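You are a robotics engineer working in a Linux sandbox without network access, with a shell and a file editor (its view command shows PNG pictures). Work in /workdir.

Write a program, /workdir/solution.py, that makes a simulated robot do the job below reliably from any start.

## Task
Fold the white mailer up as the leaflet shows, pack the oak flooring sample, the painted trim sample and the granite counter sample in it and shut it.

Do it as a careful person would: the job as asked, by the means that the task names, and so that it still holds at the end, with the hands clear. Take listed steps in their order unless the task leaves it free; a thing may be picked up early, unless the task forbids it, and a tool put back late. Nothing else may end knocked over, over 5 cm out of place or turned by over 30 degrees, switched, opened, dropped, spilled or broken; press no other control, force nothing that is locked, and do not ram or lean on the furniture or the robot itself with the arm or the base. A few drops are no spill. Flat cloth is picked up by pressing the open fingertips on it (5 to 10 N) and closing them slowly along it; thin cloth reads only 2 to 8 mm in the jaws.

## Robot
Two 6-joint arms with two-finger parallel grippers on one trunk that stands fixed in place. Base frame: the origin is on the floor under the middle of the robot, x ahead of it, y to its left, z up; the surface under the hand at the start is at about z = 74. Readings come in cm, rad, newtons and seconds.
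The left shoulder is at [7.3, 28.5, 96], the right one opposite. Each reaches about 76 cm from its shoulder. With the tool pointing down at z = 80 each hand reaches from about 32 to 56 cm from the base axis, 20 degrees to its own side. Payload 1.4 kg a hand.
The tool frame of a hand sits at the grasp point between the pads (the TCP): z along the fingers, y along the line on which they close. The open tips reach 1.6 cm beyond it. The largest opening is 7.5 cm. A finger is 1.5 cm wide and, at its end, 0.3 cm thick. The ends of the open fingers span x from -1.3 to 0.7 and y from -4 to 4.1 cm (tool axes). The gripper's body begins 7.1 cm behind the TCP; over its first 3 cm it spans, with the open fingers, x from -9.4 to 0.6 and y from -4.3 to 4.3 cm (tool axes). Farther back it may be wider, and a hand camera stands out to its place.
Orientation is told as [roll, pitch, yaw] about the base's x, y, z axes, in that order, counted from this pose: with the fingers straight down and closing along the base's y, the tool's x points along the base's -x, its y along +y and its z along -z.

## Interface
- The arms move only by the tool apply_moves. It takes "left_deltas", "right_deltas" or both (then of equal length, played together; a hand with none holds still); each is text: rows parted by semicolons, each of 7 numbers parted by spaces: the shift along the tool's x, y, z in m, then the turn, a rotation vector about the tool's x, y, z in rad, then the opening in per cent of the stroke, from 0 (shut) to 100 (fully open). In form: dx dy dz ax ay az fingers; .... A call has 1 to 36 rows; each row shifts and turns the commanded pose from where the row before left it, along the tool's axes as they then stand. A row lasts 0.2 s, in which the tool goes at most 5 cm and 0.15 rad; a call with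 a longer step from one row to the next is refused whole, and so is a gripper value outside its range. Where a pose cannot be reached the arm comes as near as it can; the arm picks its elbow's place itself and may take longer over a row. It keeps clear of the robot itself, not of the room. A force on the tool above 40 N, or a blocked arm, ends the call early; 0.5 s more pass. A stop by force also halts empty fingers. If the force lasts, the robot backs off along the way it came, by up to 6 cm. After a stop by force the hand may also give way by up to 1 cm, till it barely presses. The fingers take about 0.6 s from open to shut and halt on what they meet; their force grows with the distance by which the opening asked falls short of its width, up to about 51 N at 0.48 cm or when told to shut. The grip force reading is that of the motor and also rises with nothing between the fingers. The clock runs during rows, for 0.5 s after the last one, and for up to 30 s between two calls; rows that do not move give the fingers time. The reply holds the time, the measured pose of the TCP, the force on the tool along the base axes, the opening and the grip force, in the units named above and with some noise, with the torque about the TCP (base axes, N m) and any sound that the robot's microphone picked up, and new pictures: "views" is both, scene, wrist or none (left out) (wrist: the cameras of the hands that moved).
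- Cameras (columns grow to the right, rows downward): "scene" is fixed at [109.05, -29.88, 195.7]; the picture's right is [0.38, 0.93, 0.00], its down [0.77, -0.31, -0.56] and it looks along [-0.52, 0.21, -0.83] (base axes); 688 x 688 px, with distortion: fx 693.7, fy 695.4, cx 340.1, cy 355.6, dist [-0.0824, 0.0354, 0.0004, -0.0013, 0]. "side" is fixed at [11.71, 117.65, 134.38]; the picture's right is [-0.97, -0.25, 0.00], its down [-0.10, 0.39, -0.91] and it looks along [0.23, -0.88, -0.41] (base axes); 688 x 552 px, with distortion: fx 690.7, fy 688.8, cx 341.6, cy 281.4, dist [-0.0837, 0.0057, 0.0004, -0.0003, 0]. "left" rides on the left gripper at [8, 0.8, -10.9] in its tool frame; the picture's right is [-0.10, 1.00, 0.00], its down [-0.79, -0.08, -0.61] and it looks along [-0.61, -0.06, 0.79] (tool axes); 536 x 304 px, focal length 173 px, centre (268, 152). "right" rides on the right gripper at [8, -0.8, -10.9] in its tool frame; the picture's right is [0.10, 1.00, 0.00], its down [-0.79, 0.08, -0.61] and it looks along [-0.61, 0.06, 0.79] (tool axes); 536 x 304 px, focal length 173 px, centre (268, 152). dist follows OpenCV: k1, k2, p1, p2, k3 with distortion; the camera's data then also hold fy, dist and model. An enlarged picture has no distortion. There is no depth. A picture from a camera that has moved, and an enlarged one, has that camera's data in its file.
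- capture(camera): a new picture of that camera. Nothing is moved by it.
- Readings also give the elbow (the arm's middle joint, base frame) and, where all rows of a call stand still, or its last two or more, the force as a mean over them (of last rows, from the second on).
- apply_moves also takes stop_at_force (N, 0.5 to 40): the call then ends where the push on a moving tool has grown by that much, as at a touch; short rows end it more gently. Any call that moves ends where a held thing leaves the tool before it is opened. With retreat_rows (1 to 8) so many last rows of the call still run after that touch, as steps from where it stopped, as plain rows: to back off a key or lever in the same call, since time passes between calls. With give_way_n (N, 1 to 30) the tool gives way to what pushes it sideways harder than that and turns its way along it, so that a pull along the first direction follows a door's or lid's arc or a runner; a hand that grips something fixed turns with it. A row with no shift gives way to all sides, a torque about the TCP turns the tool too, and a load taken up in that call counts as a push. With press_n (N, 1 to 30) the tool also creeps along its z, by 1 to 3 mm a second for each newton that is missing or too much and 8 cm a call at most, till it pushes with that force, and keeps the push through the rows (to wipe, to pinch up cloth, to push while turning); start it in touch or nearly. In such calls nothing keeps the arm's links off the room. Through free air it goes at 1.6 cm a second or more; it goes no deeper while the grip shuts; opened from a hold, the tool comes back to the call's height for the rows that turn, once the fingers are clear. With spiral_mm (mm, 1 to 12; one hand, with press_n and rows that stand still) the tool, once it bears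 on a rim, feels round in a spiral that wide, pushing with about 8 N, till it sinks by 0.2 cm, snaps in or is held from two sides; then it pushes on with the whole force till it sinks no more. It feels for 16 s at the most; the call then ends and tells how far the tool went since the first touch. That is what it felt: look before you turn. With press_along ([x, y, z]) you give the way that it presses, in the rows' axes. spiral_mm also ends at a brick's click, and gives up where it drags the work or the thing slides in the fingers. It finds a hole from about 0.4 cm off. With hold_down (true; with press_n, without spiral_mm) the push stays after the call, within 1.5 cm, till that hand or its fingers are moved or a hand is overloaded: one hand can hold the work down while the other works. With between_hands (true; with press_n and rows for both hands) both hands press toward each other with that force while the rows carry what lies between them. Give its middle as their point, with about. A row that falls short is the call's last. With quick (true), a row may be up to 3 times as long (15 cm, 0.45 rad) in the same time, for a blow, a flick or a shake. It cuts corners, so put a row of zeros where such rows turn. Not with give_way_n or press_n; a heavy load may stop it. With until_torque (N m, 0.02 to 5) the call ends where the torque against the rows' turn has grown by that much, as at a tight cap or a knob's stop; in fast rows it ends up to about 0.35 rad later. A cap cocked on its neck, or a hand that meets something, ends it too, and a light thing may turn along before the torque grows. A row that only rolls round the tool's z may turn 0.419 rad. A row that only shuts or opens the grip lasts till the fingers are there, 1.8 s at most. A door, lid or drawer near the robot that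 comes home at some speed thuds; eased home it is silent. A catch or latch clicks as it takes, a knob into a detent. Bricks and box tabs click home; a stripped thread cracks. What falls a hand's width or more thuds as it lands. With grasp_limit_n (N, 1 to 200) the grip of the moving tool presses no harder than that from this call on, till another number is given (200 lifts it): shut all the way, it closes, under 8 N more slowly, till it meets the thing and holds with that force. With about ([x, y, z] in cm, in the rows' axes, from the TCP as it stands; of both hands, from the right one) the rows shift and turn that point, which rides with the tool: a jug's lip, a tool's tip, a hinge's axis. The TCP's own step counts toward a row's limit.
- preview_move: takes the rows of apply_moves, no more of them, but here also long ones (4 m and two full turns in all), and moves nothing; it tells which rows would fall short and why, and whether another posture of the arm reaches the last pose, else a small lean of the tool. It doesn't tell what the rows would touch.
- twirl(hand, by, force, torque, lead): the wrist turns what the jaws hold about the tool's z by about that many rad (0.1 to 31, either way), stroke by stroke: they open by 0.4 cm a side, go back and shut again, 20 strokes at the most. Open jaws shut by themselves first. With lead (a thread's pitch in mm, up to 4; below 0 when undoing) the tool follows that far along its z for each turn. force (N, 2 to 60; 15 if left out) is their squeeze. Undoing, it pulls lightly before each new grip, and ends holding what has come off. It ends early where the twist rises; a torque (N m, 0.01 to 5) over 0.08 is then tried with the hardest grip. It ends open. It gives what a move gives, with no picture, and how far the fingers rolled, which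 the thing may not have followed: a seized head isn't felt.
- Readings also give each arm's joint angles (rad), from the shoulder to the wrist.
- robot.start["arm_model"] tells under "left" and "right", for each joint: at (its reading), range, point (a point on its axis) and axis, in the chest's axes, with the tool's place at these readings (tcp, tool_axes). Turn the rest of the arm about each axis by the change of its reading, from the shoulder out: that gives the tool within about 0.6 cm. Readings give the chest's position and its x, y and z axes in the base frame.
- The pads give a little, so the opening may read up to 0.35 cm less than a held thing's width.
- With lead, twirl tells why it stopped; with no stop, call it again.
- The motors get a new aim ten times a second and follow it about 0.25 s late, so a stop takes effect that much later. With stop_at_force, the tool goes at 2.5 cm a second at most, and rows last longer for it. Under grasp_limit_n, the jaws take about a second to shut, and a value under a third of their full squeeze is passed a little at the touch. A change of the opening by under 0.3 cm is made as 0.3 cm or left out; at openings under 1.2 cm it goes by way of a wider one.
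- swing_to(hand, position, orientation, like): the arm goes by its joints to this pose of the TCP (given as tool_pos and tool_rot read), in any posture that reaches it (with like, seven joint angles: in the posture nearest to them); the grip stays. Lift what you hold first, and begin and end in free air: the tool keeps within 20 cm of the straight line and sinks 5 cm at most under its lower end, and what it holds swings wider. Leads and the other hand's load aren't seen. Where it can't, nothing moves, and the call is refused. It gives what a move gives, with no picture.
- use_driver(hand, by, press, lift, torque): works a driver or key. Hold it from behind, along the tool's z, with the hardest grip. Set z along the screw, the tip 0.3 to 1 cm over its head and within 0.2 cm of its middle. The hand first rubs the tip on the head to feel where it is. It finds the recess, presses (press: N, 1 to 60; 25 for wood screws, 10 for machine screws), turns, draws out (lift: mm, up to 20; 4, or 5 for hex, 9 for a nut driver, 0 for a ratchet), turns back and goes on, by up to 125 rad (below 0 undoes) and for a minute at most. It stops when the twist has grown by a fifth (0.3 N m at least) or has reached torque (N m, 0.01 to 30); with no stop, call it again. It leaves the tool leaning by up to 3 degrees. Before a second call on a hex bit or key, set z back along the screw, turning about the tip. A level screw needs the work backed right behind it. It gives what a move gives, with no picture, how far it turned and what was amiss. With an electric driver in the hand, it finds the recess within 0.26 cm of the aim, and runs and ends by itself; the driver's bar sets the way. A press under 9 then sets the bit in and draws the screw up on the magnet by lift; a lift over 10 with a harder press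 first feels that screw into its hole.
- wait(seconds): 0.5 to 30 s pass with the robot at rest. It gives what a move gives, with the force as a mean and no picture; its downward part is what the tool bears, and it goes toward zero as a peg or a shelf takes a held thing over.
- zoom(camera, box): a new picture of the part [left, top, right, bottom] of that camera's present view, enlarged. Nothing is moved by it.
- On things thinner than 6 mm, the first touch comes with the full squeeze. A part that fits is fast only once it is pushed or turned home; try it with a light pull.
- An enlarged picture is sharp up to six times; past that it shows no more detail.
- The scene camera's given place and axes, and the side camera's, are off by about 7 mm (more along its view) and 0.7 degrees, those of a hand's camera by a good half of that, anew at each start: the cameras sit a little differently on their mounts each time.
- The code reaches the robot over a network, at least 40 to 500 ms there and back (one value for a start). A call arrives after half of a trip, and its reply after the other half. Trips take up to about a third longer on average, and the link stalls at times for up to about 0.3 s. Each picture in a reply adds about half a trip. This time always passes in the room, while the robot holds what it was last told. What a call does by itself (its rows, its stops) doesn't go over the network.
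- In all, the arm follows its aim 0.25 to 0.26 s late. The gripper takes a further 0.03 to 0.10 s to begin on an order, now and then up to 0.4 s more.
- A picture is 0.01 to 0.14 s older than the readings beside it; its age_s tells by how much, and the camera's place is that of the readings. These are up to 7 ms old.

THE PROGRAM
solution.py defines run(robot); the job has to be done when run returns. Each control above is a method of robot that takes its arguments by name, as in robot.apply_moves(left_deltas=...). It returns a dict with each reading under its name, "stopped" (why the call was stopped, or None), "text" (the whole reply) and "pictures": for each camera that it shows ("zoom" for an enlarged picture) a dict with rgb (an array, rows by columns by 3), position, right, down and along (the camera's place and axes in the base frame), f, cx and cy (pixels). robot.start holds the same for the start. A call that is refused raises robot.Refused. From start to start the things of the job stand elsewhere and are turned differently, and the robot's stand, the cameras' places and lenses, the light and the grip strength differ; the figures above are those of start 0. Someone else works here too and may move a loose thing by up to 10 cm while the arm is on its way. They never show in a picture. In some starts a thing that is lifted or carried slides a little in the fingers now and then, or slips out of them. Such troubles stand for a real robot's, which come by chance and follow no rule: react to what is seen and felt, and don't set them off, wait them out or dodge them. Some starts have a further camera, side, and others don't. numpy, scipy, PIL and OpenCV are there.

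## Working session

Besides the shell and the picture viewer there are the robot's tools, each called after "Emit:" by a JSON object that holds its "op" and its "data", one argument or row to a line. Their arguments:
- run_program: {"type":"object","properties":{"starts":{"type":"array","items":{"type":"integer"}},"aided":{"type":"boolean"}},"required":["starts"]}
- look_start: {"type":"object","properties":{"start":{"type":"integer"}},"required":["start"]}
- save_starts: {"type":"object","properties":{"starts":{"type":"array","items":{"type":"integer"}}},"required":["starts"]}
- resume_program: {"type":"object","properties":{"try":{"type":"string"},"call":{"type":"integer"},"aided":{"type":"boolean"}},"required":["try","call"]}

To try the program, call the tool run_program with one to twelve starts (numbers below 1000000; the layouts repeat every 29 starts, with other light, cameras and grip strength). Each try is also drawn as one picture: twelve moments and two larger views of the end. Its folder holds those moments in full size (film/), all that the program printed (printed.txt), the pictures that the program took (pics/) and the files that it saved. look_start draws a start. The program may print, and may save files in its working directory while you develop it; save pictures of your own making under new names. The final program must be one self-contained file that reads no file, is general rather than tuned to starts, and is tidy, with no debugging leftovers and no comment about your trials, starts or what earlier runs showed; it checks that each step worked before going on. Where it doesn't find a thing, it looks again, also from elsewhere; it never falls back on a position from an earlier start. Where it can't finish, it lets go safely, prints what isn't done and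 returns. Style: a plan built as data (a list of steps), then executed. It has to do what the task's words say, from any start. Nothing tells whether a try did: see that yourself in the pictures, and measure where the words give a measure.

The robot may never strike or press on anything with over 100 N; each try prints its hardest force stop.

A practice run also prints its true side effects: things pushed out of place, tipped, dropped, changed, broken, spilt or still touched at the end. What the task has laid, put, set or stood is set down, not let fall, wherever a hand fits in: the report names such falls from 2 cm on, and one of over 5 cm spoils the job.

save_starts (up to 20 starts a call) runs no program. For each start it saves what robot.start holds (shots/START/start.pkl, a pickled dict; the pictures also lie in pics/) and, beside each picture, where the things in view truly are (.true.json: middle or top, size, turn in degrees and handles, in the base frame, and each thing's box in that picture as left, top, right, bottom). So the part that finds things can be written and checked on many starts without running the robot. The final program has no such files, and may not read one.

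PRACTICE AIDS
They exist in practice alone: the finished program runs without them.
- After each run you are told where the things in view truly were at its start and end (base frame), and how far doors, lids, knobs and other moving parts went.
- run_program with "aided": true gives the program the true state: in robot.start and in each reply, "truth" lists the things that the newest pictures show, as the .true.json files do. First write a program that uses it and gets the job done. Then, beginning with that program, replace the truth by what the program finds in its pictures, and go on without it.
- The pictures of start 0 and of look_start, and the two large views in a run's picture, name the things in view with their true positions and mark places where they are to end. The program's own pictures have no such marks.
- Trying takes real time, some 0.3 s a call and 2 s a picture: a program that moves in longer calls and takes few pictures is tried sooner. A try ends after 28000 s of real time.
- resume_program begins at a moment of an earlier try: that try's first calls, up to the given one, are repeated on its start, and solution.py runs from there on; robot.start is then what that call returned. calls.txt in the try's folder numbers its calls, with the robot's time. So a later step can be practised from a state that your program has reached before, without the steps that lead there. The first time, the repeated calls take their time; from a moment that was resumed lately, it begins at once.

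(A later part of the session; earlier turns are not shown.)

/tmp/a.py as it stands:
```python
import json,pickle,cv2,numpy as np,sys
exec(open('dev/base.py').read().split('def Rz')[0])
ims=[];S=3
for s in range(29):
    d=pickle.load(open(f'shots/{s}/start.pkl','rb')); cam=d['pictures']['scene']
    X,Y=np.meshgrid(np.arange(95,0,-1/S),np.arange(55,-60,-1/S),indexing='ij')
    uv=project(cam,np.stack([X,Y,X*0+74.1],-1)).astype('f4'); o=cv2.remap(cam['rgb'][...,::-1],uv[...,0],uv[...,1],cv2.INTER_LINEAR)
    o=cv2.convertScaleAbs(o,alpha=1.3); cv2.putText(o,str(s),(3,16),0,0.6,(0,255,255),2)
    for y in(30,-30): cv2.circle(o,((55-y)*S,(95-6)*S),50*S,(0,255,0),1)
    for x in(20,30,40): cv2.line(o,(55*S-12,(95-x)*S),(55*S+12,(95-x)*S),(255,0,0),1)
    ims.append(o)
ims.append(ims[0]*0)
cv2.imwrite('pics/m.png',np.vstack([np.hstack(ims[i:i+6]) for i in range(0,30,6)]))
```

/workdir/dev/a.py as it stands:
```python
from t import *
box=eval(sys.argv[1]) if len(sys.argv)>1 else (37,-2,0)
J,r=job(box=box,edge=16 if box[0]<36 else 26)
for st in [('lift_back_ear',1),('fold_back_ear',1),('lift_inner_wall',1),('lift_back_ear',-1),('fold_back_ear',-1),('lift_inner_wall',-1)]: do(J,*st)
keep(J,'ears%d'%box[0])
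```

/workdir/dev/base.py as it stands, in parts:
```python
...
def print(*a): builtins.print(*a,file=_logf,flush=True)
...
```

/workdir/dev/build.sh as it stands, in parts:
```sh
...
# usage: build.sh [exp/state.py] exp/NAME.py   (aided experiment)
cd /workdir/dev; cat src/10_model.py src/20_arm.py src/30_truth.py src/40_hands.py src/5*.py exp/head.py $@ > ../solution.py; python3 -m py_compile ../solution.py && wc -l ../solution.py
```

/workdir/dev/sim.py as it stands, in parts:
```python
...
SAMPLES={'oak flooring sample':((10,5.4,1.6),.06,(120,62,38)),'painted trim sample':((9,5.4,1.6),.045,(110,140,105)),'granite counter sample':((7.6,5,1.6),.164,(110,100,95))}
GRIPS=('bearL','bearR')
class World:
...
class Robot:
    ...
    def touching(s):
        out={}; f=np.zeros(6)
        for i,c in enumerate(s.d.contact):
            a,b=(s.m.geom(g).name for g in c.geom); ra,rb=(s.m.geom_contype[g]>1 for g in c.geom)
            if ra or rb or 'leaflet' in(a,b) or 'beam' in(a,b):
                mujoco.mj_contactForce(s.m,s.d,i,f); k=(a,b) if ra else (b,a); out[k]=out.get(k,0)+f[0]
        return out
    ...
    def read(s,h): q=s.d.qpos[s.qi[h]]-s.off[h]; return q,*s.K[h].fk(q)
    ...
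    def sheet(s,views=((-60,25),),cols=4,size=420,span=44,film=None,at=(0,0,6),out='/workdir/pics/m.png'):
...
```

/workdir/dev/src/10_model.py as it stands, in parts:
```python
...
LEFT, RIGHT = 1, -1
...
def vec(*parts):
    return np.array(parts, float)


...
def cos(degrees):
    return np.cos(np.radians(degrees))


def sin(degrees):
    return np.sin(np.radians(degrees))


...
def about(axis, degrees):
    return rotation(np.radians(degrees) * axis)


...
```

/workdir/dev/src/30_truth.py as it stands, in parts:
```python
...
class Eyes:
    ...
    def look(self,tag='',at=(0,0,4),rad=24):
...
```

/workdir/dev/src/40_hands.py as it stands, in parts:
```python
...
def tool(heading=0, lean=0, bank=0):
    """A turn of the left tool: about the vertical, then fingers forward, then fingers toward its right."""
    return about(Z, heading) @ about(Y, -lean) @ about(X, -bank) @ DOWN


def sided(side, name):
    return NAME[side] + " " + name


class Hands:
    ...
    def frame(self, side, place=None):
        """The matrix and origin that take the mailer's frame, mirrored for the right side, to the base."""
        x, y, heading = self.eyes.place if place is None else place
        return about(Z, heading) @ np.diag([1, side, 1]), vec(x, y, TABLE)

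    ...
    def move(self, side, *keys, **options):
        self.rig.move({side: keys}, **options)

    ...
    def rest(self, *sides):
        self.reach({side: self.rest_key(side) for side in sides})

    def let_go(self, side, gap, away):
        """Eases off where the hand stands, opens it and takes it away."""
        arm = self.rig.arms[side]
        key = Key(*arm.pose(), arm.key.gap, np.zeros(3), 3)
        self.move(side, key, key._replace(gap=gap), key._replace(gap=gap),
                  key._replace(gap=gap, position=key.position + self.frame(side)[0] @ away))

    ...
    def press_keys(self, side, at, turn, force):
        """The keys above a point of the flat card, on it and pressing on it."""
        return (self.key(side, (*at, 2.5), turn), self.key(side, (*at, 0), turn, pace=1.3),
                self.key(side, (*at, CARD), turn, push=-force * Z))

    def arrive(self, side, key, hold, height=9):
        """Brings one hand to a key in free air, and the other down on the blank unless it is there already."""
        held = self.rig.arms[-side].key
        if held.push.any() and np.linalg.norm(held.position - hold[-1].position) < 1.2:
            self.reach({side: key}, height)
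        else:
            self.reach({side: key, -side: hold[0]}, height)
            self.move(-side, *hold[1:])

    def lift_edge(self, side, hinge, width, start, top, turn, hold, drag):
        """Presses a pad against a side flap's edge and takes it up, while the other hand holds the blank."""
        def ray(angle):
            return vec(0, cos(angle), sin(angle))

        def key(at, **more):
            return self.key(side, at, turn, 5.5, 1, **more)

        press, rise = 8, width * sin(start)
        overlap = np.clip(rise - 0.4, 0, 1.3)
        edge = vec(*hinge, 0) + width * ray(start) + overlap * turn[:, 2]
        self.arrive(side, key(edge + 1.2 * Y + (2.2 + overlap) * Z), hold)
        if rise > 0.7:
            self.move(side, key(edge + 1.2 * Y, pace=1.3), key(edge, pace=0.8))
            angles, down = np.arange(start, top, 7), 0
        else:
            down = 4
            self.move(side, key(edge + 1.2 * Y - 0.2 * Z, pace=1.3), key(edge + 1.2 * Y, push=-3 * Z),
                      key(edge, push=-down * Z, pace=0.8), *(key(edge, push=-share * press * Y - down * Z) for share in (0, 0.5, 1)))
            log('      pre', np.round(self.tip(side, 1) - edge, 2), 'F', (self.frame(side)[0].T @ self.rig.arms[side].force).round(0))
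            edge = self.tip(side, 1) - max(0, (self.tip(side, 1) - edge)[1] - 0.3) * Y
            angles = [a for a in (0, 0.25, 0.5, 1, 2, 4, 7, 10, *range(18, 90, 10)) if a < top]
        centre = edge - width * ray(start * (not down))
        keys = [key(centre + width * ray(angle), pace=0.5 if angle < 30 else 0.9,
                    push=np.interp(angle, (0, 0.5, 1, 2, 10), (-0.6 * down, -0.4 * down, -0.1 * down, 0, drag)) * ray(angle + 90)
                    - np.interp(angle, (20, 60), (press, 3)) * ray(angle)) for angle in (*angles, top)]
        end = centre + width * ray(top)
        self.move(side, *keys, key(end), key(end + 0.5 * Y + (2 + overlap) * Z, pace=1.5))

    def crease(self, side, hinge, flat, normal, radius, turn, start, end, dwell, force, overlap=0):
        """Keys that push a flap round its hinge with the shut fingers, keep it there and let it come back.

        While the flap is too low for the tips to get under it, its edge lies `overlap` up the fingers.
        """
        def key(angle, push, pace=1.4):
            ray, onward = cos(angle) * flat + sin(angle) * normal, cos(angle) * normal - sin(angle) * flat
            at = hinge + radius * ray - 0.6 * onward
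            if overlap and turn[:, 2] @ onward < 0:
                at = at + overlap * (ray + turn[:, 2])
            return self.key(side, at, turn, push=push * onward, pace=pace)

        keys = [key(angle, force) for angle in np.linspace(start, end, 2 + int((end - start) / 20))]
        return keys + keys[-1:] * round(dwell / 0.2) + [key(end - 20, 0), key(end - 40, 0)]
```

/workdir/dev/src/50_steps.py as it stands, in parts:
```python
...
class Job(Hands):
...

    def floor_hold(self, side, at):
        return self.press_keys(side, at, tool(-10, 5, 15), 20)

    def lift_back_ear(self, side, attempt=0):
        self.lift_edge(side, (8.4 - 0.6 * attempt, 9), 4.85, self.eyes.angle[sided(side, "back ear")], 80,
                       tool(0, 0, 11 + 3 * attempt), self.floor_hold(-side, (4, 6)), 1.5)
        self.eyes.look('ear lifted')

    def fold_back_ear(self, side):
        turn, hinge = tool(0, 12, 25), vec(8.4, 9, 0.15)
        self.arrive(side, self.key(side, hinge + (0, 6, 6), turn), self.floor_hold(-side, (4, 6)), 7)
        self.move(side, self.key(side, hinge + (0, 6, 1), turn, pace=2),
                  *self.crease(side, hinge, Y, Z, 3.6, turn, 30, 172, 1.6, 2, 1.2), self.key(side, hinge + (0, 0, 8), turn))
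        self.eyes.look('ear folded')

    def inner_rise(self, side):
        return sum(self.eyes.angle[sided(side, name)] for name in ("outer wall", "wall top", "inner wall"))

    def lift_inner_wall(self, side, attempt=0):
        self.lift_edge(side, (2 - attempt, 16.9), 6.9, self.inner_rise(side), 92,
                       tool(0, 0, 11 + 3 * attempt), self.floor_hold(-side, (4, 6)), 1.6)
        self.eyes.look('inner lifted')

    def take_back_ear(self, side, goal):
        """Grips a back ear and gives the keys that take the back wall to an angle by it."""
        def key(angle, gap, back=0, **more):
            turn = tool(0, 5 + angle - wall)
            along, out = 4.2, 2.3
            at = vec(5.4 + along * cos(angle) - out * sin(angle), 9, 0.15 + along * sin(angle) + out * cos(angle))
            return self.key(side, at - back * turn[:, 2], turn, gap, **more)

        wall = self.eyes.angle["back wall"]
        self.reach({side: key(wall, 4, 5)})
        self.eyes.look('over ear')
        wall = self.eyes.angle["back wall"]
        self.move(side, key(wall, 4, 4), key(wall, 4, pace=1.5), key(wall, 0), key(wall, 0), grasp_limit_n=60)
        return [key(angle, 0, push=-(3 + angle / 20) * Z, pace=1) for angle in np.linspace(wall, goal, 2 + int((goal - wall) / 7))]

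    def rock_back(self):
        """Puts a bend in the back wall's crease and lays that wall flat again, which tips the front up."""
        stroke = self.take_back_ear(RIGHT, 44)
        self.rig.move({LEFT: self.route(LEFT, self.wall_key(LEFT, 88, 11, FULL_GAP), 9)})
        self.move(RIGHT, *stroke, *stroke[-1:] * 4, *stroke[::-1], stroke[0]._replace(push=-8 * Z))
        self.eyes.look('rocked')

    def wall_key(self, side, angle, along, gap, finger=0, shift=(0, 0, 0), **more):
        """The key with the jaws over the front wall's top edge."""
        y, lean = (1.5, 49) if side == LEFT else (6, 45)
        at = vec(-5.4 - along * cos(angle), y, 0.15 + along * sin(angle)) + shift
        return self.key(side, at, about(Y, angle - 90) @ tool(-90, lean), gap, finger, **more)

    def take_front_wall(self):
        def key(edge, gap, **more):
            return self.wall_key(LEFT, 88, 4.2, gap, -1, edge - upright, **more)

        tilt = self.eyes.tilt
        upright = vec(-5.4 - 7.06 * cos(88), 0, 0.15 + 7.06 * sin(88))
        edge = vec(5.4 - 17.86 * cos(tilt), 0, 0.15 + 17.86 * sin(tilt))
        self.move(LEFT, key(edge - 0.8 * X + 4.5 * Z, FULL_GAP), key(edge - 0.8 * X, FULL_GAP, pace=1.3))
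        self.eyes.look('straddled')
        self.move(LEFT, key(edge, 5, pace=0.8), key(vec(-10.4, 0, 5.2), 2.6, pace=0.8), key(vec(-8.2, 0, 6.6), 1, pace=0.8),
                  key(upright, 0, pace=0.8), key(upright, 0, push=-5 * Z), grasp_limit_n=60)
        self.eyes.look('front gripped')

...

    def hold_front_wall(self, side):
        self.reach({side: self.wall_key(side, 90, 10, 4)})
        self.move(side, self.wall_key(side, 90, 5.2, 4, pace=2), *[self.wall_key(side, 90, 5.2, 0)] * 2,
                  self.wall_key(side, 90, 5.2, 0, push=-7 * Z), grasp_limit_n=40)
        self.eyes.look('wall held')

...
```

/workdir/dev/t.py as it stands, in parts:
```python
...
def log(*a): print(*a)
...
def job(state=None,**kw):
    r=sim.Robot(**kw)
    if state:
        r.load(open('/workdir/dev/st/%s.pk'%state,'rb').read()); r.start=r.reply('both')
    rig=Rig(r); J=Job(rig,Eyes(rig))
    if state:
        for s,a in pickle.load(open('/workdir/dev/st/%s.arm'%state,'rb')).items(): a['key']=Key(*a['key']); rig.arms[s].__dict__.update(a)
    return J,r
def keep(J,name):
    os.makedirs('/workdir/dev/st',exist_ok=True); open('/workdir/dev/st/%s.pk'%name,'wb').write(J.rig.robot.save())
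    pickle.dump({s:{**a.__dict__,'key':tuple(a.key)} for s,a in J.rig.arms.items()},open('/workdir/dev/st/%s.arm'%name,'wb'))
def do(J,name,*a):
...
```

```bash
cd /workdir/dev; python3 - <<'E'
import re
s=open('src/40_hands.py').read()
a=s.index("    def lift_edge("); b=s.index("    def crease(")
s=s[:a]+'''    def lift_edge(self, side, hinge, width, start, bank):
        """Presses a pad against a side flap's edge and swings it up, while the other hand holds the blank."""
        def ray(angle):
            return vec(0, cos(angle), sin(angle))

        def key(at, **more):
            return self.key(side, at, turn, 5.5, 1, **more)

        turn, rise, press = tool(0, 0, bank), width * sin(start), 7
        overlap = np.clip(rise - 0.4, 0, 1.3)
        edge = vec(*hinge, 0) + width * ray(start) + overlap * turn[:, 2]
        self.arrive(side, key(edge + 1.4 * Y + (2.2 + overlap) * Z), self.floor_hold(-side))
        if rise > 0.7:
            self.move(side, key(edge + 1.4 * Y, pace=1.3), key(edge, pace=0.8))
            first = key(edge, push=-press * ray(start))
        else:
            start = 0
            self.move(side, key(edge + 1.4 * Y - 0.2 * Z, pace=1.3), key(edge + 1.4 * Y, push=-2.5 * Z),
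                      key(edge, push=-3 * Z, pace=0.8), *(key(edge, push=-share * press * Y - 3 * Z) for share in (0, 0.5, 1)))
            log('      pre', np.round(self.tip(side, 1) - edge, 2), 'F', (self.frame(side)[0].T @ self.rig.arms[side].force).round(0))
            edge = self.tip(side, 1) - max(0, (self.tip(side, 1) - edge)[1] - 0.3) * Y
            first = key(edge, push=-press * Y - Z)
        centre = edge - width * ray(start)
        end = centre + width * ray(80)
        self.move(side, first, *(key(centre + width * ray(angle), pace=5,
                                     push=1.5 * ray(angle + 90) - np.interp(angle, (20, 60), (press, 3)) * ray(angle))
                                 for angle in np.linspace(start, 80, 5)[1:]),
                  *[key(end, push=1.5 * ray(170) - 3 * ray(80))] * 3, key(end), key(end + Y + 7 * Z, pace=2))

'''+s[b:]
s=s.replace('''    def arrive(self, side''','''    def floor_hold(self, side):
        return self.press_keys(side, (4, 6), tool(-10, 5, 15), 20)

    def arrive(self, side''')
open('src/40_hands.py','w').write(s)
s=open('src/50_steps.py').read()
a=s.index("    def floor_hold("); b=s.index("    def take_back_ear(")
s=s[:a]+'''    def lift_back_ear(self, side, attempt=0):
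        self.lift_edge(side, (8.4 - 0.5 * attempt, 9), 4.85, self.eyes.angle[sided(side, "back ear")], (16, 20, 13)[attempt % 3])
        self.eyes.look('ear lifted')

    def fold_back_ear(self, side):
        turn, hinge = tool(0, 12, 25), vec(8.4, 9, 0.15)
        self.arrive(side, self.key(side, hinge + (0, 6, 6), turn), self.floor_hold(-side), 7)
        self.move(side, self.key(side, hinge + (0, 6, 1), turn, pace=2),
                  *self.crease(side, hinge, Y, Z, 3.6, turn, 30, 172, 1.6, 2, 1.2), self.key(side, hinge + (0, 0, 8), turn))
        self.eyes.look('ear folded')

    def inner_rise(self, side):
        return sum(self.eyes.angle[sided(side, name)] for name in ("outer wall", "wall top", "inner wall"))

    def lift_inner_wall(self, side, attempt=0):
        self.lift_edge(side, (0, 16.9), 6.9, self.inner_rise(side), (15, 19, 12)[attempt % 3])
        self.eyes.look('inner lifted')

    def flap_key(self, side, angle, along, gap, pitch=0, slide=0, **more):
        """The key with the jaws on an inner wall that stands at an angle, with the floor tipped about its front crease."""
        tip, hinge = about(Y, -pitch), vec(-5.4, 0, 0.15)
        at = vec(2, 16.9 + along * cos(angle), 0.4 + along * sin(angle))
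        return self.key(side, hinge + tip @ (at - hinge) + slide * X, tip @ tool(0, 0, 90 - angle), gap, **more)

    def take_inner_wall(self, side):
        angle = np.clip(self.inner_rise(side) + 8, 46, 80)
        self.arrive(side, self.flap_key(side, angle, 9.5, 4), self.floor_hold(-side), 11)
        self.move(side, self.flap_key(side, angle, 2.9, 4, pace=1.6), *[self.flap_key(side, angle, 2.4, 0)] * 3,
                  *(self.flap_key(side, a, 2.4, 0, push=-2 * Z) for a in np.linspace(angle, 80, 4)[1:]), grasp_limit_n=60)
        self.eyes.look('flap gripped')

    def crease_front_wall(self, side):
        """Tips the floor forward by a side flap, so that the table bends the front wall."""
        top, slide = 72, 44 - (self.eyes.place[0] - 5.4)
        keys = [self.flap_key(side, 80, 2.4, 0, pitch, min(slide, 3 * sin(2 * pitch) + 33 * (1 - cos(pitch))), push=-3 * Z, pace=1.8)
                for pitch in np.linspace(0, top, 13)]
        self.rest(-side)
        self.move(side, *keys, *keys[-1:] * 5)
        self.eyes.look('tipped')
        self.move(side, *keys[::-1])
        self.let_go(side, 3, 8 * Z + 1.5 * Y)
        self.eyes.look('front creased')

    def fold_front_wall(self, side):
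        turn, hinge = tool(-90, 30, 0), vec(-5.4, 5, 0.15)
        keys = self.crease(side, hinge, -X, Z, 5, turn, self.eyes.angle["front wall"], 155, 5.0, 3, 2)
        edge = hinge - 7.06 * cos(self.eyes.angle["front wall"]) * X
        self.arrive(side, self.key(side, edge + (-1.8, 0, 7.5), turn), self.press_keys(-side, (4.2, 4), tool(-10, 5, 24), 21), 10)
        self.move(side, self.key(side, edge + (-1.8, 0, 1.2), turn, pace=2), *keys[:-2])
        self.eyes.look('front over')
        self.move(side, *keys[-2:], self.key(side, hinge + (0, 0, 10), turn))
        self.eyes.look('front folded')

'''+s[b:]
a=s.index("    def rock_back("); b=s.index("    def wall_key(")
s=s[:a]+s[b:]
a=s.index("    def take_front_wall("); b=s.index("    def hold_front_wall(")
s=s[:a]+s[b:]
s=s.replace('''    def wall_key(self, side, angle, along, gap, finger=0, shift=(0, 0, 0), **more):
        """The key with the jaws over the front wall's top edge."""
        y, lean = (1.5, 49) if side == LEFT else (6, 45)
        at = vec(-5.4 - along * cos(angle), y, 0.15 + along * sin(angle)) + shift
        return self.key(side, at, about(Y, angle - 90) @ tool(-90, lean), gap, finger, **more)
''','''    def wall_key(self, side, height, gap, **more):
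        """The key with the jaws over the upright front wall's top edge."""
        return self.key(side, (-5.4, 6, height), tool(-90, 42), gap, **more)
''')
s=s.replace("self.wall_key(side, 90, 10, 4)","self.wall_key(side, 10, 5)").replace("self.wall_key(side, 90, 5.2, 4, pace=2)","self.wall_key(side, 5.2, 5, pace=2)").replace("self.wall_key(side, 90, 5.2, 0","self.wall_key(side, 5.2, 0")
open('src/50_steps.py','w').write(s)
E
sed -i "s/GRIPS=('bearL','bearR')/GRIPS=('bearL','bearR','innerR')/" sim.py
python3 a.py "(34.3,-9.7,0)" 2>&1 | grep -v "^ " | cut -c1-170
cat > b.py <<'E'
from t import *
J,r=job(sys.argv[1],edge=float(sys.argv[2])); r.every=1
for st in eval(sys.argv[3]):
    if not do(J,*st): break
if len(sys.argv)>4: keep(J,sys.argv[4])
r.sheet(cols=6,size=300,film=r.film[::1+len(r.film)//24])
E
python3 b.py ears34 16 "[('take_inner_wall',-1),('crease_front_wall',-1),('fold_front_wall',1)]" front34 | cut -c1-200; grep -n "def sheet" -A12 sim.py | cut -c1-200
```

```text
-1 ear lifted   t12 [34.3 -9.7 -0. ] tilt 0 lbe=40
== lift_back_ear (1,) 11s  | rblade>floor 24 lblade>table 5 lpad>bearL 7 lblade>bearL 4
-1 ear folded   t20 [34.3 -9.7 -0. ] tilt 0 lbe=85
== fold_back_ear (1,) 8s  | rblade>floor 24 lblade>bearL 2
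-1 inner lifted t28 [34.3 -9.8  0.1] tilt 0 lwt=11 liw=29
== lift_inner_wall (1,) 8s  | rblade>floor 24 lblade>table 7 lpad>innerL 7 lblade>innerL 3
-1 ear lifted   t40 [34.3 -9.7  0.2] tilt 0 rbe=40
== lift_back_ear (-1,) 12s hh:4.4/lrail/rrail@30.0 | rblade>floor 21 lblade>floor 23 rblade>table 7 rpad>bearR 7 rblade>bearR 3
-1 ear folded   t48 [34.3 -9.7  0.2] tilt 0 rbe=89
== fold_back_ear (-1,) 8s  | lblade>floor 23 rblade>bearR 2
-1 inner lifted t56 [34.2 -9.7 -0.3] tilt 0 rwt=11 riw=28
== lift_inner_wall (-1,) 8s  | lblade>floor 24 rblade>granite 4 rblade>table 5 rpad>innerR 7 rblade>innerR 1
-1 flap gripped t62 [ 36.4 -10.6  11.9] tilt 1 bw=3 lid=4 tuck=8 lbe=85 lwt=11 liw=29 rbe=89 rwt=21 riw=59
== take_inner_wall (-1,) 6s  | tuck>leaflet 4 lblade>floor 23 rpad>innerR 3
-1 tipped       t71 [ 37.3 -11.2  13.7] tilt 68 fw=57 bw=-11 lid=-34 tuck=6 rfe=2 row=-14 riw=85
-1 front creased t76 [36.4 -9.8 13.3] tilt 11 fw=30 bw=-6 lid=-5 rfe=-0 rwt=12 riw=50
== crease_front_wall (-1,) 14s beam:5.7/lcam/beam@65.4 | tuck>leaflet 4 lblade>floor 19 rpad>innerR 6
-1 front over   t92 [36.5 -9.7 12.9] tilt 0 fw=142 bw=0 lid=7 tuck=9 row=0
-1 front folded t95 [36.5 -9.7 12.9] tilt 0 fw=82
== fold_front_wall (1,) 18s beam:2.5/lw2/beam@82.4 el:13.2/lrail/rup@78.9 hh:4.5/lpbase/rrail@85.8 | tuck>leaflet 2 rblade>floor 25 lblade>front 11
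239:    def sheet(s,views=((-60,25),),cols=4,size=420,span=44,film=None,at=(0,0,6),out='/workdir/pics/m.png'):
240-        q0=s.d.qpos.copy(); ims=[]
241-        for t,tag,q in film or s.film:
242-            s.d.qpos[:]=q; mujoco.mj_kinematics(s.m,s.d); p,R=s.w.pose('floor'); c=p+R@np.array(at,float)
243-            for az,el in views:
244-                az,el=np.radians([az,el]); al=-np.array([-np.cos(az)*np.cos(el),-np.sin(az)*np.cos(el),np.sin(el)]); r=np.cross(al,[0,0,1]); r/=np.linalg.norm(r)
245-                keep=s.w.faces; s.w.faces={k:v for k,v in keep.items() if k not in('beam','leaflet') and k[1:] not in('sh','up','elb','fore')}
246-                im=s.w.draw(c-150*al,np.c_[r,np.cross(al,r),al],size*150/span,size,int(size*.8))[...,::-1].copy(); s.w.faces=keep
247-                cv2.putText(im,'%.1f %s'%(t,tag),(3,14),0,.5,(0,255,255),1); ims.append(im)
248-        while len(ims)%cols: ims.append(ims[0]*0)
249-        cv2.imwrite(out,np.vstack([np.hstack(ims[i:i+cols]) for i in range(0,len(ims),cols)])); s.d.qpos[:]=q0; mujoco.mj_forward(s.m,s.d)
250-if __name__=='__main__':
251-    import time; r=Robot(pics=True); t=time.time(); r.wait(5); print('5s in',time.time()-t,r.d.ncon,r.reply()['left_tool_pos']); r.snap(); r.sheet(views=((-60,25),(0,40)),cols=2,size=700,span=90)
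```

```bash
cd /workdir/dev; cat > c.py <<'E'
from t import *
J,r=job('ears34',edge=16)
side=-1; angle=47
J.arrive(side, J.flap_key(side, angle, 9.5, 4), J.floor_hold(-side), 11); J.eyes.look('a')
J.move(side, J.flap_key(side, angle, 2.9, 4, pace=1.6)); J.eyes.look('b'); print(r.touching())
J.move(side,*[J.flap_key(side, angle, 2.4, 0)] * 3, grasp_limit_n=60); J.eyes.look('c'); print(r.touching(),J.tip(side))
for a in (58,69,80):
    J.move(side,J.flap_key(side, a, 2.4, 0, push=-2 * Z)); J.eyes.look('d'); print(r.touching(),J.tip(side))
r.sheet(cols=3,size=500,views=((-20,20),))
E
python3 c.py | cut -c1-220
```

```text
-1 a            t59 [ 36.4 -10.6  11.9] tilt 0 bw=2 lid=3 tuck=9 lbe=85 lwt=11 liw=29 rbe=89 rwt=11 riw=28
-1 b            t61 [ 36.4 -10.6  11.9] tilt 0 
{('tuck', 'leaflet'): np.float64(2.3247937470326687), ('lpblade', 'floor'): np.float64(21.881412327975966)}
-1 c            t63 [ 36.4 -10.6  11.9] tilt 0 riw=35
{('tuck', 'leaflet'): np.float64(1.5526777142450652), ('lpblade', 'floor'): np.float64(21.601425862133425), ('rppad', 'innerR'): np.float64(2.5589304290046835), ('rnpad', 'innerR'): np.float64(2.9379597214503157)} [ 2.03
-1 d            t64 [ 36.4 -10.6  11.9] tilt 0 rwt=15 riw=43
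{('tuck', 'leaflet'): np.float64(0.5756820456701385), ('lpblade', 'floor'): np.float64(21.684855851483402), ('rppad', 'innerR'): np.float64(2.7421431584464893), ('rnpad', 'innerR'): np.float64(3.150944244021028)} [ 2.03 
-1 d            t66 [ 36.4 -10.6  11.9] tilt 0 rwt=18 riw=51
{('tuck', 'leaflet'): np.float64(0.6209444576041038), ('lpblade', 'floor'): np.float64(21.96506861613031), ('rppad', 'innerR'): np.float64(2.786027482440816), ('rnpad', 'innerR'): np.float64(3.171402600904919)} [ 2.04 17
-1 d            t67 [ 36.4 -10.6  11.9] tilt 0 rwt=21 riw=60
{('tuck', 'leaflet'): np.float64(0.9339726584591577), ('lpblade', 'floor'): np.float64(21.86081986505742), ('rppad', 'innerR'): np.float64(2.801112682749819), ('rnpad', 'innerR'): np.float64(3.184870459091034)} [ 2.04 17
```

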